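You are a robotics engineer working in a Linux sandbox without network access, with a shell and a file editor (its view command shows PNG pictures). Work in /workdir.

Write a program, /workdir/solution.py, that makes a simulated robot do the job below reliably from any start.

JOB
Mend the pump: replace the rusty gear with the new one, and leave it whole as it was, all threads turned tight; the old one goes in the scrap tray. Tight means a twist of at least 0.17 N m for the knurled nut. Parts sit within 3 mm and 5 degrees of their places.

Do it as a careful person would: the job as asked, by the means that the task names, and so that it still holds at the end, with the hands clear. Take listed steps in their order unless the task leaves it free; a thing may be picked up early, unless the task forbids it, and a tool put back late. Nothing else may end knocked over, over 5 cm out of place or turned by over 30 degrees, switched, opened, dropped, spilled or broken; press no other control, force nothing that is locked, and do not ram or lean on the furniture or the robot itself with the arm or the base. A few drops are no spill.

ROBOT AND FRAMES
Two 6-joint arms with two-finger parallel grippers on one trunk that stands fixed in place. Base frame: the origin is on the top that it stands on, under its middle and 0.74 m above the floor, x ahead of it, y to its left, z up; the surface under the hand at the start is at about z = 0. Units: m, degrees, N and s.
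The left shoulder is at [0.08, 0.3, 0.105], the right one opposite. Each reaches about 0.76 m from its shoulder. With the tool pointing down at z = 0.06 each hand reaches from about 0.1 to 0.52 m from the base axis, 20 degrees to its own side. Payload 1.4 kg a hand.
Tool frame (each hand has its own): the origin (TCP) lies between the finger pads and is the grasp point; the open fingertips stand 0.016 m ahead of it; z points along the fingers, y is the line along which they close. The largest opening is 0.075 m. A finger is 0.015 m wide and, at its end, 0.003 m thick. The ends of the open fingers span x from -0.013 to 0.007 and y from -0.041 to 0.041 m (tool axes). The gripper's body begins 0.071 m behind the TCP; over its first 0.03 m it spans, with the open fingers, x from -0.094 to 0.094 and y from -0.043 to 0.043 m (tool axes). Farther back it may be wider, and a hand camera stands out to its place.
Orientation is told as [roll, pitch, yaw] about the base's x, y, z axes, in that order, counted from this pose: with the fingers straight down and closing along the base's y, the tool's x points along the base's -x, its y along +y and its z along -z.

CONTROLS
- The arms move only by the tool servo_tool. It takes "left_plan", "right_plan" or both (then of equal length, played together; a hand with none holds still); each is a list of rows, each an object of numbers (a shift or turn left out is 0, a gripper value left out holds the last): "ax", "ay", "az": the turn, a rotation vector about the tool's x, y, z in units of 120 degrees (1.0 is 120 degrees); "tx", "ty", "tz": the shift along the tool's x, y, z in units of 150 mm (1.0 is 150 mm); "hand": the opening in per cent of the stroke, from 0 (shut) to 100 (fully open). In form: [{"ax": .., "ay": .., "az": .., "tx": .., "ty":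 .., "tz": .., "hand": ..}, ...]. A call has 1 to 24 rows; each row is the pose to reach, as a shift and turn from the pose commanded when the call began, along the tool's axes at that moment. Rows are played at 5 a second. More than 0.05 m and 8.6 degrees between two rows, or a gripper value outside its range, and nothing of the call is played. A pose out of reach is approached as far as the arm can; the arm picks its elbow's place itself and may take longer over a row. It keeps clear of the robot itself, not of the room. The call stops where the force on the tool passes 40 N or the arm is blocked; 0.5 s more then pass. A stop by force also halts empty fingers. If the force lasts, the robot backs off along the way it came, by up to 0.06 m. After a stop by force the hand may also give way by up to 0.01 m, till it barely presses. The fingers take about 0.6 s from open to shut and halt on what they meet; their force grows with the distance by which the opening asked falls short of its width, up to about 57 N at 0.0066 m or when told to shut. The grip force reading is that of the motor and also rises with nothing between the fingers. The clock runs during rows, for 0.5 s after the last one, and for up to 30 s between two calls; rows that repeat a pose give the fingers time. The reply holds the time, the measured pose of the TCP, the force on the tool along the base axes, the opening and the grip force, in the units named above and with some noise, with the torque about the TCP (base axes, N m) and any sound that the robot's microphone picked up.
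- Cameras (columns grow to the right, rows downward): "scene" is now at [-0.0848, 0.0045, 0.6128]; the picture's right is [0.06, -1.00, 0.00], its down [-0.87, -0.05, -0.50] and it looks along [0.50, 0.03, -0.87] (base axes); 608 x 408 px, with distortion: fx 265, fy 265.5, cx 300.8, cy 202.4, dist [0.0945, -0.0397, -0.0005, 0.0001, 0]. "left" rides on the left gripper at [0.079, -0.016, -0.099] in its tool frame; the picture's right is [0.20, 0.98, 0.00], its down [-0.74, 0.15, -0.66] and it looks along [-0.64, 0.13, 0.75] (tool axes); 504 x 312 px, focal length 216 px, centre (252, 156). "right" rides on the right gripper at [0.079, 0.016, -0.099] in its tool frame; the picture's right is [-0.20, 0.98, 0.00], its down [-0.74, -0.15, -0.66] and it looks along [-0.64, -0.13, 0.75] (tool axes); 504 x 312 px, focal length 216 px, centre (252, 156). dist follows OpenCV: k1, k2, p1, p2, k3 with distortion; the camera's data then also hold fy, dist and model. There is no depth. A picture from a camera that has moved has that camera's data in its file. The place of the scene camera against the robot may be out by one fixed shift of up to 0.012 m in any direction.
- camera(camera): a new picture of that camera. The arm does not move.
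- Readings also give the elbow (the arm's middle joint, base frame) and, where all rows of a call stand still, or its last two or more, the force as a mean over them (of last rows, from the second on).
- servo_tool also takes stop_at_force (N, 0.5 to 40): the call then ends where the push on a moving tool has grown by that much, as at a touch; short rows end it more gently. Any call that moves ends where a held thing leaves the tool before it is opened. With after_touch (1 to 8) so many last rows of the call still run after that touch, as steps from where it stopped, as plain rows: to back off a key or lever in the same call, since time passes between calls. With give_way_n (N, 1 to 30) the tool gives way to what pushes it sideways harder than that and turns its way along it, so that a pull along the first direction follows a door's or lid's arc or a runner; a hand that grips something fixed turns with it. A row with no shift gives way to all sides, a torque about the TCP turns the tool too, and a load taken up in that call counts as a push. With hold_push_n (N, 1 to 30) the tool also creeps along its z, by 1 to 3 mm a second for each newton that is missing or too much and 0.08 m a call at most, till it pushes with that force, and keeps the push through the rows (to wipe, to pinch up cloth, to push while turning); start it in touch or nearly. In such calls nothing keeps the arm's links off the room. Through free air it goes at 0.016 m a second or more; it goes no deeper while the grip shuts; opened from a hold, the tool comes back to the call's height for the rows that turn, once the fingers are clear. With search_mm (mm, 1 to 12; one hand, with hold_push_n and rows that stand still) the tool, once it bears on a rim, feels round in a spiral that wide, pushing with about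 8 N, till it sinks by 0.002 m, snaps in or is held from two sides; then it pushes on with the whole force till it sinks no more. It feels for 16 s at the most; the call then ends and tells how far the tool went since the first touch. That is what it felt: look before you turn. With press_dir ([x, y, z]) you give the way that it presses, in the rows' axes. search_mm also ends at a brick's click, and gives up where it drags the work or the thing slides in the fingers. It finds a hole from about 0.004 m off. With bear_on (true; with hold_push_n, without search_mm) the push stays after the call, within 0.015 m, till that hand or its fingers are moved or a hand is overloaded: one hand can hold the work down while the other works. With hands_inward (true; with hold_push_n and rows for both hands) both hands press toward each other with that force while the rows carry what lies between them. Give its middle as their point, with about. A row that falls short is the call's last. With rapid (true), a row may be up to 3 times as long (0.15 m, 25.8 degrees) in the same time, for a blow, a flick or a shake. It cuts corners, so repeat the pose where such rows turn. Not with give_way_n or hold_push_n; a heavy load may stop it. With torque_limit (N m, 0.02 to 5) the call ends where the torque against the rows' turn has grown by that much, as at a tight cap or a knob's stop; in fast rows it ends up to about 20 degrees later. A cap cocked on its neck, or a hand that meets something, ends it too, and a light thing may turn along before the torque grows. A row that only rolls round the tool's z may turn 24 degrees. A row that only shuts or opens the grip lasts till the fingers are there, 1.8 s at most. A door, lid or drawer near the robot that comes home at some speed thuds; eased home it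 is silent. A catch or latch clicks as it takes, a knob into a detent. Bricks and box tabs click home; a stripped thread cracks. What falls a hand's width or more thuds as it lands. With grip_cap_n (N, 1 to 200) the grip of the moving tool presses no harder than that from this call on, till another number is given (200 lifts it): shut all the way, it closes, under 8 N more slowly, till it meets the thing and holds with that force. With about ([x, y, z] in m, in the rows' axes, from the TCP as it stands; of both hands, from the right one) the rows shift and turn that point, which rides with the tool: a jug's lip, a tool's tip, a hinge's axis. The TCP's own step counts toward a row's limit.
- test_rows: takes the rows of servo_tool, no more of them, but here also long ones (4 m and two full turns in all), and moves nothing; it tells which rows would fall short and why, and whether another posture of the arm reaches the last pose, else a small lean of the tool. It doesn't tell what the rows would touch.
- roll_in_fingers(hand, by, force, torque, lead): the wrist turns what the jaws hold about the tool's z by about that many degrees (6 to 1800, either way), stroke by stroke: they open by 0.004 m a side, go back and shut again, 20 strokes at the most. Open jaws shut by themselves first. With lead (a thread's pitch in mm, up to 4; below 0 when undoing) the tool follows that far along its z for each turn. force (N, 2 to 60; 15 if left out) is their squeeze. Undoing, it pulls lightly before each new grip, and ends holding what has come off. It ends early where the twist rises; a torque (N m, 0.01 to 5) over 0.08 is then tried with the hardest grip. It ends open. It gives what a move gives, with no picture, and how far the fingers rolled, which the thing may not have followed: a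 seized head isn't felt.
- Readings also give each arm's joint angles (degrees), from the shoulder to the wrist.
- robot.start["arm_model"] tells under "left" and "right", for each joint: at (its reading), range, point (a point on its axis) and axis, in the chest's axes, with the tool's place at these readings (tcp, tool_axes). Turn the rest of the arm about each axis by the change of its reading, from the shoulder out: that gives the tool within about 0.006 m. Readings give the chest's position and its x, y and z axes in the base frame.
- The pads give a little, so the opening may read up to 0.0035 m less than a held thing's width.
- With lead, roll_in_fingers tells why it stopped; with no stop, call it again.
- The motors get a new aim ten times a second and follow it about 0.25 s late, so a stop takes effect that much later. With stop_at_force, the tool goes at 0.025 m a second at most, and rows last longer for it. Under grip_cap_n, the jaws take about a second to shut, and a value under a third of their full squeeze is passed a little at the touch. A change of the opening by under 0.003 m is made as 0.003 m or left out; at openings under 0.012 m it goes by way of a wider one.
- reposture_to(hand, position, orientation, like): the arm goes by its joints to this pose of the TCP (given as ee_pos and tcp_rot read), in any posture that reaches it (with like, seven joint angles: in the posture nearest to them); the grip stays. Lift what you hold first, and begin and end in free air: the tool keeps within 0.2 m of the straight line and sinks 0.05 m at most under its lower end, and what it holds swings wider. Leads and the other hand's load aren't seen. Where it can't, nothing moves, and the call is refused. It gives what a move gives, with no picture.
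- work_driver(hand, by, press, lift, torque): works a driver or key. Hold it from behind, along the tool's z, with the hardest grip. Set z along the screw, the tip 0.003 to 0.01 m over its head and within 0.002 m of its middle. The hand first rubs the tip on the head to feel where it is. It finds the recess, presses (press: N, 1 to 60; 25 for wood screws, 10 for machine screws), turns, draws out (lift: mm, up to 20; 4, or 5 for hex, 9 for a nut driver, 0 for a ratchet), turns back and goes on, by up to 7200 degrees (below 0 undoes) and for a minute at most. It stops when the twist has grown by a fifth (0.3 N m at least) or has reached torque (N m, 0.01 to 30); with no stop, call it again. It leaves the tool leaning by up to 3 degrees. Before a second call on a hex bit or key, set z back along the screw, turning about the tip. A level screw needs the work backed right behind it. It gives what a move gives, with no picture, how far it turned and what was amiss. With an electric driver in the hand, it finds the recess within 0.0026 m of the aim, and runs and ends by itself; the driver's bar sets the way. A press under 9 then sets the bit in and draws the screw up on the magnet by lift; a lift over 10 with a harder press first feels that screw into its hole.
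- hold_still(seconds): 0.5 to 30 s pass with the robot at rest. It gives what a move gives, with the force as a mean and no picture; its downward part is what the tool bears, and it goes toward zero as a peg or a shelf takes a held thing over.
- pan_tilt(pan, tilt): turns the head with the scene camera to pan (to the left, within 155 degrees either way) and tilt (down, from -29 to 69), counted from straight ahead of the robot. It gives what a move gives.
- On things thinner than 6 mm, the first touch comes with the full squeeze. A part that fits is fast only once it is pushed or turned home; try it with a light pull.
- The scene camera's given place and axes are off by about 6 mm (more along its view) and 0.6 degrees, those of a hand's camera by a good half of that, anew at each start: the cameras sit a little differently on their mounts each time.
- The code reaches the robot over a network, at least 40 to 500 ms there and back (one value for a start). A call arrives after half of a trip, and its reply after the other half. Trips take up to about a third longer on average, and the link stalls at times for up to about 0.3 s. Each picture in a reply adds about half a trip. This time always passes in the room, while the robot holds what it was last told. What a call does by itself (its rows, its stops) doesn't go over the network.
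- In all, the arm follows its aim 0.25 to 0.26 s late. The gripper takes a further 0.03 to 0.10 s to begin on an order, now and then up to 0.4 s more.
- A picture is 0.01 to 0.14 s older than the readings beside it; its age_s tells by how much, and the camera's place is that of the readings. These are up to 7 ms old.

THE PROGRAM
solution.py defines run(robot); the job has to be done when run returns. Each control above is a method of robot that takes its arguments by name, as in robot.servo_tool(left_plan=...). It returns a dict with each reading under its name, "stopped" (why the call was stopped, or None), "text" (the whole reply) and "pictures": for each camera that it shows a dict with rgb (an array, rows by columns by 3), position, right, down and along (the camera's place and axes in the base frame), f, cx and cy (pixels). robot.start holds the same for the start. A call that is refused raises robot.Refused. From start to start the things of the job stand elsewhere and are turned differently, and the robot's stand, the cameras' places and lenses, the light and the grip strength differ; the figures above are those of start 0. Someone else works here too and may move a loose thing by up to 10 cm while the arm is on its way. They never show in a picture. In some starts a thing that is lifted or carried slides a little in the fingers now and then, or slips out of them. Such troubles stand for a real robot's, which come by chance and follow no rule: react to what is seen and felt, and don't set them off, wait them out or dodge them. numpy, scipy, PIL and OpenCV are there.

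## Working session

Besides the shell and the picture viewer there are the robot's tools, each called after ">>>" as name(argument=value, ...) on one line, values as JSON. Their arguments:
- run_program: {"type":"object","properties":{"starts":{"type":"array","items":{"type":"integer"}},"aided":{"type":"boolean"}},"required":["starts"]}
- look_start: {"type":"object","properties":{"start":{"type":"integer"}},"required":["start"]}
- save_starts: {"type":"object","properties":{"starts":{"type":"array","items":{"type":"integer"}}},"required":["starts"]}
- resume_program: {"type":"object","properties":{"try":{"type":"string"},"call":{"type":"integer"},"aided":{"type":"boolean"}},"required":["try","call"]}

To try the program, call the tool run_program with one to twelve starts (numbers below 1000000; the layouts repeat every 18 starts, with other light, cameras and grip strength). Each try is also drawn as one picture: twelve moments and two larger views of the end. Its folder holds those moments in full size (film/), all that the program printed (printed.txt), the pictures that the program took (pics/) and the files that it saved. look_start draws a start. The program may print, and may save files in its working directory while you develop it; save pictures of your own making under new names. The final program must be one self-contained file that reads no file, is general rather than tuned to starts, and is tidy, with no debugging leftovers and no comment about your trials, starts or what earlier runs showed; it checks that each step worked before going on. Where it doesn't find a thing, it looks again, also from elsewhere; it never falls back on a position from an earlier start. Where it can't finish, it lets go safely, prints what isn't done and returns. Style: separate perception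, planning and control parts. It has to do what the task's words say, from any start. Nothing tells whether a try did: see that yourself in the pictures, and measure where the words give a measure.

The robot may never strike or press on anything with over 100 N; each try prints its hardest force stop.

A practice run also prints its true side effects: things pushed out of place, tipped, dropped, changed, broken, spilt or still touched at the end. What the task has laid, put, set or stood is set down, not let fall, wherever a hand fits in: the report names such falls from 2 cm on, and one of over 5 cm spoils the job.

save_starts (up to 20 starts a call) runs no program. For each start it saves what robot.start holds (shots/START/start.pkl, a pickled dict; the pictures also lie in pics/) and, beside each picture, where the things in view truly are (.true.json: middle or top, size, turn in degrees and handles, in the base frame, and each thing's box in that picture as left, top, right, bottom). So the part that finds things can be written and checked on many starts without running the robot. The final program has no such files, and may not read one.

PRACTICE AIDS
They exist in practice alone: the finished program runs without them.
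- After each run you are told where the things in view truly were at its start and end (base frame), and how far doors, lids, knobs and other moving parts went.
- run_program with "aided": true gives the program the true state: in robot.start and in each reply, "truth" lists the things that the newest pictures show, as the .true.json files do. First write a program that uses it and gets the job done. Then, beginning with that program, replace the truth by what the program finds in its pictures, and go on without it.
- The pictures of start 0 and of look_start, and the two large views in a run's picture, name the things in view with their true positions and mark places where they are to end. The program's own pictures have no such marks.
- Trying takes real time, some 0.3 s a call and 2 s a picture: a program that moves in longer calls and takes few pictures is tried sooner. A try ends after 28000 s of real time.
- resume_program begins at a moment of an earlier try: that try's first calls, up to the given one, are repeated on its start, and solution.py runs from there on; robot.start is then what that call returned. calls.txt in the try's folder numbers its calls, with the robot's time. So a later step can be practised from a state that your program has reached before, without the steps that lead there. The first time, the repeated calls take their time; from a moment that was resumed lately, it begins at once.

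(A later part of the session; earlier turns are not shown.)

```bash
cd /workdir && cat src/d_view.py src/d_z_find.py
```

```text
# ======================================================================================
# Perception: fitting shapes to a picture
# ======================================================================================

EDGE_PIXELS = 10.0      # so many pixels of an edge count as one independent measurement


class View:
    """One picture. Poses here are in the camera's frame (x right, y down, z ahead); `place` is the camera's own."""

    def __init__(self, picture, wood=None):
        self.rgb = np.asarray(picture['rgb'])[..., :3].astype(np.float32)
        self.height, self.width = self.rgb.shape[:2]
        self.focal = np.array([picture['f'], picture.get('fy', picture['f'])])
        self.centre = np.array([picture['cx'], picture['cy']]) - 0.5
        self.dist = np.array(picture['dist'], float) if picture.get('dist') is not None else None
        axes = np.array([picture['right'], picture['down'], picture['along']], float).T
        self.place = pose(picture['position'], Rotation.from_matrix(axes).as_matrix())
        self.blockers = []
        self.maps = {}
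        soft = np.log(cv2.GaussianBlur(self.rgb, (0, 0), 0.7) + 14)
        light = soft.mean(2)
        tint = cv2.GaussianBlur(np.dstack([soft[..., 0] - soft[..., 2], soft[..., 1] - light]), (0, 0), 0.5)
        self.tones = np.dstack([light, 1.3 * tint])
        soft = np.log(cv2.GaussianBlur(self.rgb, (0, 0), 1.0) + 6)
        self.colours = np.dstack([soft[..., 0] - soft[..., 1], soft[..., 1] - soft[..., 2], soft.mean(2)])
        self.wood = self.find_wood() if wood is None else wood
        self.colours -= self.wood

    def find_wood(self):
        """The bench's colour (red, yellow, light) in this camera."""
        colours = self.colours.reshape(-1, 3)
        brown = ((colours[:, :2] > (0.08, 0.12)) & (colours[:, :2] < (0.4, 0.55))).all(1)
        return np.median(colours[brown], 0) if brown.any() else np.float32([0.18, 0.29, 4.4])

    def project(self, points):
        flat = points[..., :2] / np.maximum(points[..., 2:], 1e-3)
        if self.dist is not None:
            r2 = np.minimum((flat ** 2).sum(-1, keepdims=True), 2.5)
            flat = flat * (1 + r2 * (self.dist[0] + r2 * (self.dist[1] + r2 * self.dist[4])))
        return flat * self.focal + self.centre

    def rays(self, pixels):
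        wanted = (np.asarray(pixels, float) - self.centre) / self.focal
        flat = wanted
        for _ in range(0 if self.dist is None else 8):
            r2 = np.minimum((flat ** 2).sum(-1, keepdims=True), 2.5)
            flat = wanted / (1 + r2 * (self.dist[0] + r2 * (self.dist[1] + r2 * self.dist[4])))
        return np.concatenate([flat, np.ones_like(flat[..., :1])], -1)

    def inside(self, pixels, border=3):
        return ((pixels >= border) & (pixels <= np.array([self.width, self.height]) - 1 - border)).all(-1)

    def sample(self, image, pixels):
        pixels = np.asarray(pixels, np.float32)
        grid = pixels.reshape(len(pixels), -1, 2)
        values = cv2.remap(image, grid, None, cv2.INTER_LINEAR, borderMode=cv2.BORDER_REPLICATE)
        return values.reshape(pixels.shape[:-1] + image.shape[2:])

    def hidden(self, points, bodies, grow):
        result = np.zeros(len(points), bool)
        for shape, T in bodies:
            back = inv(T)
            result |= shape.hides(back[:3, 3], apply(back, points), grow)
        return result

    def visible(self, shape, T, others=(), blockers=True):
        """Indices of the shape's edge points that show in the picture."""
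        eye = inv(T)[:3, 3]
        front = np.einsum('ikj,ij->ik', shape.faces, eye - shape.points) > 0
        index = np.flatnonzero((front[:, 0] != front[:, 1]) | (shape.crease & front[:, 0]))
        points = apply(T, shape.points[index])
        keep = (points[:, 2] > 0.02) & self.inside(self.project(points))
        index, points = index[keep], points[keep]
        hidden = self.hidden(points, [(shape, T), *others], -0.25 * MM)
        if blockers:
            hidden |= self.hidden(points, self.blockers, 1.0 * MM)
        return index[~hidden]

    def outline(self, shape, T, index):
        """Points, pixels, edge normals in the picture and weights (edge length in pixels)."""
        points = apply(T, shape.points[index])
        pixels = self.project(points)
        run = self.project(points + shape.steps[index] @ T[:3, :3].T) - pixels
        length = np.maximum(np.hypot(*run.T), 1e-6)
        normals = np.c_[run[:, 1], -run[:, 0]] / length[:, None]
        return points, pixels, normals, np.minimum(length, 3) * shape.weights[index]

    def edge_peaks(self, pixels, normals, reach):
        """Along each normal: offsets (px) and strengths (0 to 1) of the changes of tone."""
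        offsets = np.arange(-reach - 2, reach + 3, dtype=float)
        line = pixels[:, None] + offsets[None, :, None] * normals[:, None]
        along = np.c_[-normals[:, 1], normals[:, 0]][:, None] * 0.8
        before, after = self.sample(self.tones, line - along), self.sample(self.tones, line + along)
        tones = (before + after) / 2
        across = np.linalg.norm(tones[:, 2:] - tones[:, :-2], axis=2) / 2
        lengthwise = np.linalg.norm(after - before, axis=2)[:, 2:-2] / 1.6
        low, mid, high = across[:, :-2], across[:, 1:-1], across[:, 2:]
        peak = (mid >= low) & (mid > high)
        shift = np.where(peak, 0.5 * (low - high) / np.minimum(low - 2 * mid + high, -1e-9), 0)
        square = mid ** 2 / (mid ** 2 + lengthwise ** 2 + 1e-9)
        return offsets[2:-2] + shift, peak * mid ** 2 / (mid ** 2 + 0.04 ** 2) * square ** 3

    def match(self, pixels, normals, spread):
        """The likeliest edge near each point: its offset along the normal, and the trust in it."""
        offsets, strength = self.edge_peaks(pixels, normals, int(np.ceil(2.2 * spread)))
        belief = strength * np.exp(-0.5 * (offsets / spread) ** 2)
        best = belief.argmax(1)
        rows = np.arange(len(best))
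        return offsets[rows, best], belief[rows, best]

    def slopes(self, points, pixels, normals, frame):
        """How far each point moves along its normal for a shift and turn of the body in `frame`."""
        flat = points[:, :2] / points[:, 2:]
        scaled = normals * self.focal
        pull = np.c_[scaled, -(scaled * flat).sum(1)] / points[:, 2:]
        return np.c_[pull @ frame[:3, :3], np.cross(points - frame[:3, 3], pull) @ frame[:3, :3]]

    def edge_maps(self, blur):
        """Edge strength for each of eight directions, spread out by so many pixels."""
        if blur not in self.maps:
            dx = cv2.Sobel(self.tones, -1, 1, 0, scale=0.125)
            dy = cv2.Sobel(self.tones, -1, 0, 1, scale=0.125)
            xx, yy, xy = (dx * dx).sum(2), (dy * dy).sum(2), (dx * dy).sum(2)
            energy = xx + yy + 1e-9
            maps = []
            for angle in np.arange(8) * np.pi / 8:
                c, s = np.cos(angle), np.sin(angle)
                share = (c * c * xx + 2 * c * s * xy + s * s * yy) / energy
                strength = (share ** 6 * energy / (energy + 0.05 ** 2)).astype(np.float32)
                maps.append(cv2.GaussianBlur(strength, (0, 0), blur))
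            maps = np.array(maps)
            self.maps[blur] = maps - 0.6 * maps.mean(0)
        return self.maps[blur]

    def sweep(self, shape, T, reach, others=(), blur=1.2, count=3, blockers=True):
        """Slides the shape over the picture by up to `reach` pixels; returns the best (score, pixel shift)."""
        index = self.visible(shape, T, others, blockers)
        if len(index) < 8:
            return []
        _, pixels, normals, weights = self.outline(shape, T, index[::1 + len(index) // 500])
        kind = np.round(np.arctan2(normals[:, 1], normals[:, 0]) / (np.pi / 8)).astype(int) % 8
        maps = np.pad(self.edge_maps(blur), ((0, 0), (reach, reach), (reach, reach)))
        size = 2 * reach + 1
        total = np.zeros((size, size), np.float32)
        for (u, v), k, weight in zip(np.round(pixels).astype(int), kind, weights / weights.sum()):
            total += weight * maps[k, v:v + size, u:u + size]
        rows, columns = np.nonzero(total >= cv2.dilate(total, np.ones((7, 7), np.uint8)))
        order = np.argsort(-total[rows, columns])[:count]
        return [(float(total[rows[k], columns[k]]), np.array([columns[k], rows[k]]) - reach) for k in order]

    def score(self, shape, T, index):
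        """The share of the shape's visible outline that has an edge under it."""
        if len(index) < 8:
            return 0.0
        _, pixels, normals, weights = self.outline(shape, T, index)
        return float(self.match(pixels, normals, 0.8)[1] @ weights / weights.sum())

    def fit(self, shape, expected, frame, doubt, others=(), start=None, spreads=(2.5, 1.5, 1.0, 0.7), blockers=True):
        """Moves the shape onto the picture's edges. `doubt` is how far it may be from `expected`
        (shifts along, and turns about, the axes of `frame`). Returns its pose and score."""
        doubt = np.maximum(doubt, 1e-7)
        T = expected if start is None else start
        change = inv(frame) @ T @ inv(expected) @ frame
        twist = np.r_[change[:3, 3], turn_vector(change[:3, :3])]
        index = []
        for stage, spread in enumerate(spreads):
            if stage % 2 == 0:
                index = self.visible(shape, T, others, blockers)
            if len(index) < 8:
                return T, 0.0
            for _ in range(3):
                points, pixels, normals, weights = self.outline(shape, T, index)
                offsets, trust = self.match(pixels, normals, spread)
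                slopes = self.slopes(points, pixels, normals, pose(apply(frame, twist[:3]), frame[:3, :3]))
                weighted = slopes.T * (trust * weights / (EDGE_PIXELS * spread ** 2))
                twist = twist + np.linalg.solve(weighted @ slopes + np.diag(doubt ** -2.0),
                                                weighted @ offsets - twist / doubt ** 2)
                T = frame @ twist_pose(twist) @ inv(frame) @ expected
        return T, self.score(shape, T, index)

    def search(self, shape, guesses, reach, fitter, others=(), blur=1.5, tries=3, blockers=True):
        """Sweeps each guessed pose over the picture and refines the best hits with fitter(T, pixel shift)."""
        hits = [(score, k, shift) for k, T in enumerate(guesses)
                for score, shift in self.sweep(shape, T, reach, others, blur, 2, blockers)]
        hits.sort(key=lambda hit: -hit[0])
        fits = [fitter(guesses[k], shift) for _, k, shift in hits[:tries]]
        return max(fits, key=lambda fit: fit[1], default=(guesses[0], 0.0))

    def swung(self, T, shift, anchor=(0, 0, 0)):
        """The pose swung round the camera so that its anchor point moves by `shift` pixels."""
        point = apply(T, anchor)
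        return pose(rotation=turn(np.cross(unit(point), unit(self.rays(self.project(point) + shift))))) @ T

    def slid(self, T, shift, normal, anchor=(0, 0, 0)):
        """The pose slid in a plane so that its anchor point moves by `shift` pixels."""
        point = apply(T, anchor)
        ray = self.rays(self.project(point) + shift)
        return moved(T, ray * (point @ normal) / (ray @ normal) - point)


# ======================================================================================
# Perception: finding things on the bench. Poses here are in the base frame.
# ======================================================================================

CELL = 3 * MM
GRID = np.dstack(np.meshgrid(np.arange(0.08, 0.62, CELL), np.arange(-0.45, 0.56, CELL), indexing='ij'))


def in_camera(view, bodies):
    back = inv(view.place)
    return [(shape, back @ T) for shape, T in bodies]


def from_above(view, height, bodies=()):
    """The picture's colours on a level grid at this height, and where they are not those of a known body."""
    back = inv(view.place)
    points = apply(back, np.dstack([GRID, np.full(GRID.shape[:2], height)]))
    pixels = view.project(points)
    shown = (points[..., 2] > 0.05) & view.inside(pixels)
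    on_bench = points[shown] * view.place[2, 3] / (view.place[2, 3] - height)
    shown[shown] = ~view.hidden(on_bench, view.blockers + in_camera(view, bodies), 2 * MM)
    return view.sample(view.colours, pixels), shown


def colour_hints(view, thing, bodies=(), count=4):
    """Places (x, y) where a patch of the thing's size and tint stands out, the likeliest first."""
    colours, shown = from_above(view, 0.6 * thing.height, bodies)
    way = thing.tint / norm(thing.tint) ** 2
    along = colours[..., :2] @ way
    aside = np.linalg.norm(colours[..., :2] - along[..., None] * thing.tint, axis=2)
    likeness = np.clip(1.6 * along - 0.5, 0, 1) * np.exp(-(aside / (0.06 + 0.3 * norm(thing.tint))) ** 2)
    size = np.sqrt(thing.half.prod()) / CELL

    def mean(spread, floor):
        share = cv2.GaussianBlur(shown.astype(float), (0, 0), spread)
        return cv2.GaussianBlur(likeness * shown, (0, 0), spread) / np.maximum(share, floor)

    response = mean(0.5 * size, 0.7) - 1.3 * mean(1.5 * size, 0.3)
    peaks = (response >= cv2.dilate(response, np.ones((9, 9)))) & (response > 0.08)
    return GRID[peaks][np.argsort(-response[peaks])[:count]]


def locate(view, thing, guesses, bodies=(), reach=15 * MM, loose=2 * MM, tries=3):
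    """Fits a thing that stands near one of the guessed poses, its height out by `loose`. Returns pose and score."""
    back, others = inv(view.place), in_camera(view, bodies)
    doubt = np.r_[6 * MM, 6 * MM, loose, 0.4 * DEG, 0.4 * DEG, 7 * DEG]

    def fitter(T, shift):
        T = view.slid(T, shift, back[:3, 2], thing.middle)
        return view.fit(thing.shape, T, pose(T[:3, 3], back[:3, :3]), doubt, others)

    pixels = int(reach * view.focal[0] / norm(guesses[0][:3, 3] - view.place[:3, 3])) + 2
    T, score = view.search(thing.shape, [back @ T for T in guesses], pixels, fitter, others, tries=tries)
    return view.place @ T, score


def every_yaw(thing, T):
    count = max(1, round(thing.period / min(10 * DEG, 4 * MM / thing.radius + 5 * DEG)))
    return [moved(T, by=UP * thing.period * k / count) for k in range(count)]


def discover(view, thing, bodies=(), heights=(0.0,), count=4):
    """Every (pose, score) at which the thing might stand in this picture, the best first."""
    found = []
    for x, y in colour_hints(view, thing, bodies, count):
        guesses = [T for z in heights for T in every_yaw(thing, pose([x, y, z]))]
        found.append(locate(view, thing, guesses, bodies, 10 * MM + 0.3 * thing.radius))
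    return sorted(found, key=lambda fit: -fit[1])


def find_leaflet(view):
    """The pose of the leaflet's foot: a long line with wood before it and white paper behind. None without one."""
    colours, shown = from_above(view, 0.0)
    pale = (shown & (colours[..., 2] > 0.25) & (colours[..., 1] < -0.08)).astype(np.float32)
    wood = (shown & (np.abs(colours[..., :2]) < 0.1).all(2)).astype(np.float32)
    best, place = 0.3, None
    for yaw in np.arange(-40, 41, 2) * DEG:
        strip = np.zeros((3, 151, 151), np.float32)
        for layer, (first, last) in zip(strip, ((1, 5), (-5, -1))):
            corners = box((last - first) / 2, 70, ((last + first) / 2, 0)) @ spin(yaw)[:2, :2].T + 75
            cv2.fillConvexPoly(layer, np.round(corners[:, ::-1]).astype(np.int32), 1.0)
        behind, before = (cv2.filter2D(image, -1, layer / layer.sum(), borderType=cv2.BORDER_CONSTANT)
                          for image, layer in zip((pale, wood), strip))
        response = behind * np.minimum(before + 0.3, 1)
        if response.max() > best:
            best = response.max()
            place = pose([*GRID.reshape(-1, 2)[response.argmax()], 0]) @ spin(yaw)
    return place


def find_mount(view, tool, opening):
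    """The camera's true pose on the tool, from where the fingers show."""
    gripper, told = gripper_shape(opening), inv(view.place) @ tool
    doubt = np.r_[[4 * MM] * 3, [0.3 * DEG] * 3]

    def fitter(T, shift):
        return view.fit(gripper, told, np.eye(4), doubt, start=view.slid(T, shift, UP), spreads=(3, 2, 1.5, 1, 0.7))

    T, score = view.search(gripper, [moved(told, (0, 0, z * MM)) for z in (-5, 0, 5)], 18, fitter)
    log('mount', score, mmdeg(gap(told, T)))  #dev
    return inv(T if score > 0.35 else told)


def fit_afresh(view, shape, expected, others=()):
    """Pose (in the camera) and score of a large body, while the camera's own pose is still rough."""
    told = inv(view.place) @ expected
    doubt = np.r_[[12 * MM] * 3, [4 * DEG] * 3]

    def fitter(T, shift):
        start = view.swung(T, shift, (0, 0, 0.04))
        return view.fit(shape, told, np.eye(4), doubt, others, start, spreads=(4, 3, 2, 1.5, 1, 0.7))

    guesses = [spin(roll * DEG) @ moved(told, told[:3, 3] * far) for roll in (-6, -2, 2, 6) for far in (-0.05, 0.05)]
    return view.search(shape, guesses, 55, fitter, others, blur=2.0, tries=4)


def fit_in_hand(view, part, hold):
    """Pose in the tool frame and score of a part that is thought to be held so; it may have slid."""
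    expected = view.tool @ hold
    T, score = view.fit(part.shape, expected, view.tool, np.r_[1.5 * MM, 0.4 * MM, 0.8 * MM, 0.6 * DEG, 1.5 * DEG, 4 * DEG])
    doubt = np.r_[3 * MM, 0.5 * MM, 4 * MM, 0.8 * DEG, 6 * DEG, 8 * DEG]

    def fitter(guess, shift):
        start = view.slid(guess, shift, view.tool[:3, 0], part.middle)
        return view.fit(part.shape, expected, view.tool, doubt, start=start)

    guesses = [view.tool @ pose(rotation=turn([0, pitch * DEG, 0])) @ hold for pitch in (-12, -6, 0, 6, 12)]
    slid, better = view.search(part.shape, guesses, 10, fitter)
    log('   in hand', part.name, score, mmdeg(gap(hold, inv(view.tool) @ T)), better, mmdeg(gap(hold, inv(view.tool) @ slid)))  #dev
    return (inv(view.tool) @ slid, better) if better > score + 0.12 else (inv(view.tool) @ T, score)


def rise_on_pump(view, part, pump, seat, others, highest):
    """How far above its seat a part sits on its pins, how it is tilted there, and the fit's score."""
    back, others = inv(view.place), in_camera(view, others)
    poses = [back @ pump @ pose(UP * z) @ seat for z in np.arange(-1 * MM, highest, 0.8 * MM)]
    scores = [view.score(part.shape, T, view.visible(part.shape, T, others)) for T in poses]
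    T = poses[int(np.argmax(scores))]
    doubt = np.r_[0.25 * MM, 0.25 * MM, 2 * MM, 1 * DEG, 1 * DEG, 3 * DEG]
    T, score = view.fit(part.shape, T, T, doubt, others, spreads=(1.5, 1.0, 0.7))
    off = inv(back @ pump @ seat) @ T
    return off[2, 3], tilt_of(off), score
```

```bash
cd /workdir && cat src/e_arm.py src/f_hand.py src/g_plan.py
```

```text
# ======================================================================================
# Planning: the arm's kinematics, and how its true pose differs from its readings
# ======================================================================================

JOINTS = [0, 1, 3, 4, 5, 6]


class Chain:
    def __init__(self, start, side):
        model, chest = start['arm_model'][side], np.array(start['chest position'])
        self.zero = np.array(model['at'])[JOINTS] * DEG
        self.limits = np.array(model['range'])[JOINTS] * DEG
        self.points = np.array(model['point'])[JOINTS] + chest
        self.axes = unit(np.array(model['axis'])[JOINTS])
        self.tool = pose(model['tcp'] + chest, Rotation.from_matrix(np.array(model['tool_axes']).T).as_matrix())
        self.foot = self.points[0, :2]

    def solve(self, angles):
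        """The tool's pose and the Jacobian at these joint angles."""
        T, points, axes = np.eye(4), np.empty((6, 3)), np.empty((6, 3))
        for k in range(6):
            points[k], axes[k] = apply(T, self.points[k]), T[:3, :3] @ self.axes[k]
            rotation = turn(self.axes[k] * (angles[k] - self.zero[k]))
            T = T @ pose(self.points[k] - rotation @ self.points[k], rotation)
        T = T @ self.tool
        return T, np.vstack([np.cross(axes, T[:3, 3] - points).T, axes.T])

    def forward(self, angles):
        return self.solve(angles)[0]

    def inverse(self, T, near):
        """Joint angles for a pose, or None where it is out of reach."""
        angles = np.array(near, float)
        for _ in range(30):
            now, jacobian = self.solve(angles)
            error = gap(now, T)
            if np.abs(error).max() < 2e-6:
                return angles
            step = np.linalg.solve(jacobian.T @ jacobian + 1e-7 * np.eye(6), jacobian.T @ error)
            angles += step * min(1, 0.35 / np.abs(step).max())
        return None

    def bearing(self, point):
        x, y = np.asarray(point)[:2] - self.foot
        return np.arctan2(y, x)

    def usual(self, T):
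        """Rough joint angles for a pose with the tool more or less down."""
        bearing = self.bearing(T[:3, 3])
        angles = self.zero.copy()
        angles[0] += (bearing - self.bearing(self.tool[:3, 3])) * np.sign(self.axes[0, 2])
        angles[5] += wrap(heading(T) - heading(self.tool) - bearing) * np.sign(self.axes[5, 2])
        return angles

    def leaned(self, T, angle, about=None):
        """The pose with the fingers swung away from the shoulder."""
        about = T[:3, 3] if about is None else about
        bearing = self.bearing(about)
        swing = pose(about, turn(angle * np.array([np.sin(bearing), -np.cos(bearing), 0])))
        return swing @ pose(-about) @ T

    def room(self, angles):
        """How far the nearest joint is from the end of its range."""
        return -np.inf if angles is None else min((angles - self.limits[:, 0]).min(), (self.limits[:, 1] - angles).min())


class Calibration:
    """Joint offsets, the first joint's backlash and the camera's mount, from sightings of things that stand still."""
    NOISE = np.r_[[0.7 * MM] * 3, [0.2 * DEG] * 3]
    DOUBT = np.r_[[2.2 * DEG] * 6, 0.1 * DEG, [0.25 * MM] * 3, [0.35 * DEG] * 3]
    USUAL = np.r_[np.zeros(6), 0.17 * DEG, np.zeros(6)]

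    def __init__(self, chain, mount):
        self.chain, self.rough_mount = chain, mount
        self.values = self.USUAL.copy()
        self.sightings, self.marks = [], {}

    def offsets(self, slack, values=None):
        values = self.values if values is None else values
        return values[:6] + np.r_[slack * values[6], np.zeros(5)]

    def mount(self, values=None):
        values = self.values if values is None else values
        return twist_pose(values[7:13]) @ self.rough_mount

    def add(self, name, rough, doubt, angles, slack, seen):
        """Takes in that a thing, standing level on the bench near `rough`, was `seen` at this pose in the camera."""
        self.marks.setdefault(name, (rough, np.asarray(doubt)))
        self.sightings.append((name, angles, slack, seen))
        names = list(self.marks)
        doubt = np.concatenate([self.DOUBT] + [self.marks[n][1] for n in names])
        usual = np.r_[self.USUAL, np.zeros(3 * len(names))]

        def place(values, name):
            x, y, yaw = values[13 + 3 * names.index(name):][:3]
            return moved(self.marks[name][0], (x, y, 0), (0, 0, yaw))

        def misfit(values):
            rows = [gap(place(values, n), self.chain.forward(a + self.offsets(s, values)) @ self.mount(values) @ T)
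                    / self.NOISE for n, a, s, T in self.sightings]
            return np.concatenate(rows + [(values - usual) / doubt])

        values = np.r_[self.values, np.zeros(3 * len(names))]
        for _ in range(3):
            now = misfit(values)
            slopes = np.array([(misfit(values + step) - now) / 1e-6 for step in np.eye(len(values)) * 1e-6]).T
            values = values - np.linalg.lstsq(slopes, now, rcond=None)[0]
        self.values = values[:13]
        return place(values, name)


class Friction:
    """How far each joint trails its aim: a sag that drifts with posture and load, and a friction either way."""

    def __init__(self):
        self.state = np.array([[0, -0.2, 0, 0.05, 0, 0], [0.3, 0.75, 0.72, 0.6, 0.42, 0.38]]).T * DEG
        self.spread = np.tile(np.diag([0.2 * DEG, 0.15 * DEG]) ** 2, (6, 1, 1))

    def lag(self, way):
        return self.state[:, 0] + way * self.state[:, 1]

    def learn(self, way, lag):
        for k in np.flatnonzero(way):
            spread, row = self.spread[k] + np.diag([0.07 * DEG, 0.015 * DEG]) ** 2, np.array([1, way[k]])
            gain = spread @ row / (row @ spread @ row + (0.16 * DEG) ** 2)
            self.state[k] += gain * np.clip(lag[k] - row @ self.state[k], -0.5 * DEG, 0.5 * DEG)
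            self.spread[k] = spread - np.outer(gain, row @ spread)


# ======================================================================================
# Control: one hand
# ======================================================================================

class Trouble(Exception):
    """A step that did not work."""


STROKE = 75 * MM


class Hand:
    """Moves in true poses: it allows for the readings' errors and for the joints' friction."""

    def __init__(self, robot, side):
        self.robot, self.side = robot, side
        self.chain, self.friction = Chain(robot.start, side), Friction()
        self.angles, self.slack = None, 0.0
        self.take(robot.start)
        self.aim, self.aim_known = self.angles.copy(), True
        view = View(robot.start['pictures'][side])
        self.wood = view.wood
        self.calibration = Calibration(self.chain, find_mount(view, read_pose(robot.start, side), self.opening))

    # ---- readings

    def take(self, reply):
        self.reply = reply
        rough = np.array(reply[self.side + '_joint angles'])[JOINTS] * DEG
        now, jacobian = self.chain.solve(rough)
        scale = 1 / np.r_[[0.04 * MM] * 3, [0.04 * DEG] * 9]
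        misfit = np.r_[gap(now, read_pose(reply, self.side)), np.zeros(6)]
        angles = rough + np.linalg.lstsq(np.vstack([jacobian, np.eye(6)]) * scale[:, None], misfit * scale, rcond=None)[0]
        if self.angles is not None:
            self.slack = float(np.clip(self.slack - (angles[0] - self.angles[0]) / (0.17 * DEG), -1, 1))
        self.angles = angles
        self.opening = reply[self.side + '_opening']
        self.force = np.array(reply[self.side + '_force'])
        self.moment = np.array(reply[self.side + '_moment'])

    @property
    def pose(self):
        return self.chain.forward(self.angles + self.calibration.offsets(self.slack))

    @property
    def shape(self):
        return gripper_shape(round(self.opening * 2000) / 2000)

    def look(self):
        view = View(self.robot.camera(camera=self.side)['pictures'][self.side], self.wood)
        mount = self.calibration.mount()
        view.tool, view.place = inv(mount), self.pose @ mount
        view.blockers = [(self.shape, view.tool)]
        return view

    # ---- reach

    def motor_angles(self, T, near=None):
        offsets = self.calibration.offsets(0)
        angles = self.chain.inverse(T, self.chain.usual(T) if near is None else near + offsets)
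        return None if angles is None else angles - offsets

    def pose_at(self, angles):
        return self.chain.forward(angles + self.calibration.offsets(0))

    def reaches(self, T, margin=1.5 * DEG):
        return self.chain.room(self.motor_angles(T)) > margin

    def eased(self, T, about=None, margin=1.2 * DEG):
        """Joint angles for the pose, the tool leaning outward as far as the reach demands; None where that won't do."""
        angles = None
        for lean in np.arange(0, 56, 1.5) * DEG:
            angles = self.motor_angles(self.chain.leaned(T, lean, about), angles)
            if self.chain.room(angles) > margin:
                return angles
        return None

    # ---- motion

    def send(self, aims, openings=None, **options):
        """Plays rows that aim the motors at these joint angles; `openings` maps a row's number to the fingers'
        opening from there on. True if all rows were played."""
        limits = np.array([0.045, 8 * DEG]) * (3 if options.get('rapid') else 1)
        rows, last = [], self.aim
        for number, aim in enumerate(aims):
            step = gap(self.chain.forward(last), self.chain.forward(aim))
            count = int(max(np.array([norm(step[:3]), norm(step[3:])]) / limits)) + 1
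            rows += [(last + (aim - last) * (k + 1) / count, (openings or {}).get(number)) for k in range(count)]
            last = aim
        for first in range(0, len(rows), 24):
            back, plan = inv(self.chain.forward(self.aim)), []
            for aim, opening in rows[first:first + 24]:
                step = back @ self.chain.forward(aim)
                values = np.r_[step[:3, 3] / 0.15, turn_vector(step[:3, :3]) / (120 * DEG)]
                plan.append(dict(zip(('tx', 'ty', 'tz', 'ax', 'ay', 'az'), map(float, values))))
                if opening is not None:
                    plan[-1]['hand'] = float(np.clip(100 * opening / STROKE, 0, 100))
            self.take(self.robot.servo_tool(**{self.side + '_plan': plan}, **options))
            if self.reply['stopped'] or 'out of reach' in self.reply['text']:
                log('STOP', brief(self.reply))  #dev
                self.aim, self.aim_known = self.angles.copy(), False
                return False
            self.aim = np.array(aim)
        return True

    def find_aim(self):
        """After a stop it is not known where the motors aim; in free air this sets it anew."""
        if not self.aim_known:
            T = self.chain.forward(self.angles)
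            turned = Rotation.from_matrix(T[:3, :3] @ TOOL_DOWN).as_euler('xyz', degrees=True)
            aim = self.angles.copy()
            try:
                self.take(self.robot.reposture_to(hand=self.side, position=T[:3, 3].tolist(), orientation=turned.tolist(),
                                                  like=list(self.reply[self.side + '_joint angles'])))
                self.aim, self.aim_known = aim, not self.reply['stopped']
            except self.robot.Refused:
                pass

    def lead(self, path, free):
        """Aims that run ahead of a path of joint angles by what the friction holds back, and each joint's last run."""
        aims, aim, at, run = [], self.aim.copy(), self.angles.copy(), np.zeros(6)
        backlash = self.calibration.values[6]
        link = at[0] + self.slack * backlash
        for angles in path:
            angles = angles.copy()
            if abs(angles[0] - link) > 0.03 * DEG:
                angles[0], link = angles[0] + np.sign(angles[0] - link) * backlash, angles[0]
            else:
                angles[0] = at[0]
            step = np.where(np.abs(angles - at) > 0.03 * DEG, angles - at, 0)
            way = np.sign(step)
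            lag = self.friction.lag(way)
            if free and norm(path[-1] - self.angles) < 3 * DEG:
                lag = lag + way * np.clip(way * (aim - at - lag), 0, 0.25 * DEG)
            aim = np.where(way, angles + lag, aim)
            run = np.where(way * run < 0, 0, run) + step
            at = at + step
            aims.append(np.clip(aim, self.chain.limits[:, 0] + 0.1 * DEG, self.chain.limits[:, 1] - 0.1 * DEG))
        return aims, run

    def follow(self, path, openings=None, free=True, **options):
        """Moves through these joint angles, in free air or in touch with something. False if it was stopped."""
        aims, run = self.lead(path + path[-1:], free)
        whole = self.send(aims, openings, **options)
        if whole and free and self.aim_known:
            self.friction.learn(np.sign(run) * (np.abs(run) > 0.4 * DEG), self.aim - self.angles)
        return whole

    def line(self, start, target, speed, ease=False):
        """Joint angles, row by row, along a straight line (speed in m a second)."""
        change, path = gap(start, target), []
        count = int(np.ceil(5 * max(norm(change[:3]) / speed, norm(change[3:]) / (35 * DEG), 0.01)))
        for share in np.arange(1, count + 1) / count:
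            T = moved(start, change[:3] * share, change[3:] * share)
            path.append(self.eased(T) if ease else self.motor_angles(T, path[-1] if path else None))
            if self.chain.room(path[-1]) < -3 * DEG:
                raise Trouble('a pose is out of reach')
        return path

    def go(self, target, speed=0.05, free=True, ease=False, opening=None):
        return self.follow(self.line(self.pose, target, speed, ease), None if opening is None else {0: opening}, free)

    def settle(self, target, within=0.5 * MM, tries=4, point=(0, 0, 0)):
        """Creeps up to a pose until this point of the tool is so near its place, seen from above."""
        for _ in range(tries):
            error = gap(self.pose @ pose(point), target @ pose(point))
            if norm(error[:3] * (1, 1, 0.3)) < within and norm(error[3:]) < 0.5 * DEG:
                break
            self.go(target, 0.04)
        log('   settled', mmdeg(gap(self.pose @ pose(point), target @ pose(point))), _)  #dev

    def relax(self):
        """Stops pushing, and stays where it is."""
        self.send([self.angles + self.friction.lag(0)] * 2)

    def grip(self, opening, force=200):
        self.send([self.aim] * 2, {0: opening}, grip_cap_n=force)


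# ======================================================================================
# Planning: routes, grips and free spots
# ======================================================================================

def clearance(movers, bodies, limit):
    """About how near the moving (shape, pose) pairs come to the standing ones, `limit` at most."""
    for shape, T in movers:
        for other, place in bodies:
            between = inv(place) @ T
            limit = other.distance(apply(between, shape.skin), limit)
            limit = shape.distance(apply(inv(between), other.skin), limit)
    return limit


def lowest(movers):
    return min(apply(T, shape.corners)[:, 2].min() for shape, T in movers)


def distance_to(thing, points):
    """From points (x, y) to the thing's footprint."""
    local = (np.asarray(points) - thing.place[:2, 3]) @ spin(yaw_of(thing.place))[:2, :2]
    low, high = thing.shape.bounds
    return np.linalg.norm(np.maximum(0, np.maximum(low[:2] - local, local - high[:2])), axis=-1)


class Planner:
    MARGIN = 11 * MM        # kept from everything on the way
    CRUISE = 42 * MM        # the hand and its load stay this far above the bench, over what may have been moved there

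    def __init__(self, hand, bench):
        self.hand, self.bench = hand, bench

    def route(self, target, load, opening):
        """Joint angles, row by row, that lead up, across and down to the target."""
        hand, here = self.hand, self.hand.pose
        carried = [(gripper_shape(round(max(opening, hand.opening), 3)), np.eye(4))] + load
        bodies = self.bench.bodies()
        floor = self.CRUISE if norm((target - here)[:2, 3]) > 25 * MM else 0
        pace = np.array([0.03, 7 * DEG]) if load else np.array([0.045, 16 * DEG])

        def is_clear(angles):
            movers = [(shape, hand.pose_at(angles) @ T) for shape, T in carried]
            return lowest(movers) > floor and clearance(movers, bodies, self.MARGIN) >= self.MARGIN

        for height in np.arange(0.03, 0.21, 0.008):
            tops = [moved(T, UP * max(0, height - T[2, 3])) for T in (here, target)]
            first, last = (hand.eased(T) for T in tops)
            if first is None or last is None or not is_clear(first) or not is_clear(last):
                continue
            change = gap(*tops)
            count = int(max(norm(change[:3]) / pace[0], np.abs(last - first).max() / pace[1], norm(change[3:]) / pace[1])) + 1
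            shares = (1 - np.cos(np.linspace(0, np.pi, int(1.3 * count) + 2))) / 4 + np.linspace(0, 0.5, int(1.3 * count) + 2)
            across = [first + (last - first) * share for share in shares]
            if all(is_clear(first + (last - first) * share) for share in np.linspace(0, 1, 2 * count + 3)[1:-1]):
                up = hand.line(here, tops[0], 0.07, True) if tops[0][2, 3] > here[2, 3] + 1 * MM else []
                down = hand.line(tops[1], target, 0.07, True) if tops[1][2, 3] > target[2, 3] + 1 * MM else []
                return up + across + across[-1:] * bool(down) + down
        raise Trouble('there is no clear way for the hand')

    def is_free(self, tool, opening, without, margin):
        """Whether the gripper fits in at this pose."""
        movers = [(gripper_shape(round(opening, 3)), tool)]
        return lowest(movers) > -6 * MM and clearance(movers, self.bench.bodies(without), margin) >= margin

    def viewpoint(self, point, distance=0.11):
        """A pose from which the hand's camera sees the bench round this point; None if there is none."""
        hand = self.hand
        for farther in (0, 0.03, 0.06):
            for turned in (0, -45, 45, -90, 90):
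                tool = pointing_down(point, hand.chain.bearing(point) + turned * DEG) @ pose([0.02, 0, -distance - farther])
                angles = hand.eased(tool, np.asarray(point), 3 * DEG)
                if angles is not None and self.is_free(hand.pose_at(angles), STROKE, None, self.MARGIN + 3 * MM):
                    return hand.pose_at(angles)
        return None

    # ---- at the pump

    def mounted_grip(self, part):
        """The tool pose in the pump's frame that takes a mounted part."""
        pump = self.bench.pump.place
        for turned in (0, 180, 30, -30, 150, -150, 60, -60) if part.is_round else (0, 180):
            grip = pointing_down(apply(part.seat, part.grip), part.approach + turned * DEG)
            if (self.hand.reaches(pump @ grip, 4 * DEG) and self.is_free(pump @ grip, part.snug, part, 1 * MM)
                    and self.hand.reaches(backed(pump @ grip, part.mouth - part.seat[2, 3] + 4 * MM))):
                return grip
        raise Trouble(f'the {part.name} is out of reach')

    def seatings(self, part, hold, approach=None):
        """The poses in the pump's frame in which the part, held so, can be put in; the handiest first."""
        hand, pump = self.hand, self.bench.pump.place
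        options = []
        for k in range(round(360 * DEG / part.key)):
            seat = part.seat @ spin(k * part.key)
            tool = seat @ inv(hold)
            options.append((abs(wrap(heading(tool) - (part.approach if approach is None else approach))), seat, pump @ tool))
        for _, seat, tool in sorted(options, key=lambda option: option[0]):
            if (hand.reaches(tool, 4 * DEG) and hand.reaches(moved(tool, UP * (part.mouth - seat[2, 3] + 5 * MM)))
                    and self.is_free(moved(tool, UP * 1.5 * MM), part.snug, part, 1.5 * MM)):
                yield seat

    def stroke(self, centre, low, high):
        """The widest range of headings, half a turn at most, through which the tool can turn about a stud."""
        hand = self.hand
        yaws = hand.chain.bearing(centre[:3, 3]) - yaw_of(centre) + np.arange(-110, 111, 10) * DEG
        good = [all(hand.reaches(centre @ pointing_down(UP * z, yaw)) for z in (low, high)) for yaw in yaws]
        for span in range(18, 3, -1):
            firsts = [k for k in range(len(yaws) - span) if all(good[k:k + span + 1])]
            if firsts:
                first = firsts[len(firsts) // 2]
                return yaws[first], yaws[first + span]
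        raise Trouble('the hand cannot turn at the nut')

    # ---- on the bench

    def grips(self, part):
        """Tool poses in the part's frame at which the hand can take it where it is; the handiest first."""
        hand, place = self.hand, part.place
        bearing = hand.chain.bearing(place[:3, 3]) - yaw_of(place)
        yaws = np.arange(0, 360, 15) * DEG if part.is_round else np.array([-90, 90]) * DEG
        wanted = part.approach if part.key > 100 * DEG else bearing
        yaws = sorted(yaws, key=lambda yaw: abs(wrap(yaw - wanted)))
        for margin in (6 * MM, 2 * MM):
            for pitch in np.array([0, -12, -24, -36]) * DEG:
                for yaw in yaws:
                    grip = pointing_down(part.grip, yaw, pitch)
                    grip = moved(grip, UP * (0.006 * np.sin(-pitch) - 0.016 * (1 - np.cos(pitch))))
                    if place[2, 3] < 8 * MM:
                        grip = moved(grip, UP * max(0, 16.3 * MM - part.grip[2]))
                    tool = place @ grip
                    if (hand.reaches(tool, 3 * DEG) and hand.reaches(backed(tool, part.height + 8 * MM))
                            and self.is_free(tool, part.opening, part, margin if part.is_round else 1 * MM)):
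                        yield grip

    def free_spots(self, part):
        """Points (x, y) on the bench with room for the part and the fingers; the nearest to the pump first."""
        bench = self.bench
        points = GRID[::4, ::4].reshape(-1, 2)
        room = np.min([distance_to(thing, points) for thing in (bench.pump, *bench.loose_things(part))], 0)
        reach = np.linalg.norm(points - self.hand.chain.foot, axis=1)
        good = (room > part.radius + 24 * MM) & (reach > 0.2) & (reach < 0.39) & (points[:, 0] > 0.13 + part.radius)
        cost = np.linalg.norm(points - bench.pump.place[:2, 3], axis=1) + 0.5 * points[:, 0]
        return points[good][np.argsort(cost[good])]

    def can_set_down(self, part, hold, place):
        tool = place @ inv(hold)
        return (self.hand.reaches(tool, 4 * DEG) and self.hand.reaches(moved(tool, UP * 0.025))
                and self.is_free(moved(tool, UP * 1 * MM), part.opening, part, 3 * MM))

    def parking(self, part, hold):
        """Where to put the part for the time being, turned as nearly as may be as it sits in the pump."""
        bench, places = self.bench, []
        if not part.is_round and bench.rest.place is not None:
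            slots = [bench.rest.place @ pose([x, 0, bench.rest.height]) for x in (-0.04, 0.04)]
            others = [p for p in bench.loose_things(part) if isinstance(p, Part)]
            slots = [T for T in slots if all(distance_to(p, T[:2, 3]) > 0.04 for p in others)]
            places += [T @ spin(yaw) for T in sorted(slots, key=lambda T: T[0, 3]) for yaw in (0, np.pi)]
        pump_yaw = yaw_of(bench.pump.place)
        places += [pose([x, y, 0]) @ spin(pump_yaw + yaw * DEG) for x, y in self.free_spots(part)[:40:2]
                   for yaw in (0, 45, -45, 90, -90, 135, -135, 180)]
        for place in places:
            if self.can_set_down(part, hold, place):
                return place
        raise Trouble(f'there is no room to put the {part.name} down')

    def into_tray(self, part, hold):
        """The tool pose that sets the part on the tray's floor, leaning as little as the reach allows."""
        hand, tray = self.hand, self.bench.tray
        points = [apply(tray.place, [x, y, 0.004]) for x in (-0.03, 0, 0.03) for y in (-0.015, 0, 0.015)]
        points.sort(key=lambda point: norm(point[:2] - hand.chain.foot))
        for lean in np.arange(0, 61, 4) * DEG:
            for point in points[:5]:
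                for turned in (60, 90, 30, 0, -30, -60):
                    tool = hand.chain.leaned(pointing_down(point, hand.chain.bearing(point) + turned * DEG), lean)
                    load = tool @ hold
                    tool = moved(tool, np.r_[(point - apply(load, part.middle))[:2], point[2] - lowest([(part.shape, load)])])
                    if (hand.reaches(tool, 3 * DEG) and hand.reaches(moved(tool, UP * 0.045))
                            and self.is_free(tool, part.opening, part, 8 * MM)):
                        return tool
        raise Trouble('the scrap tray is out of reach')
```

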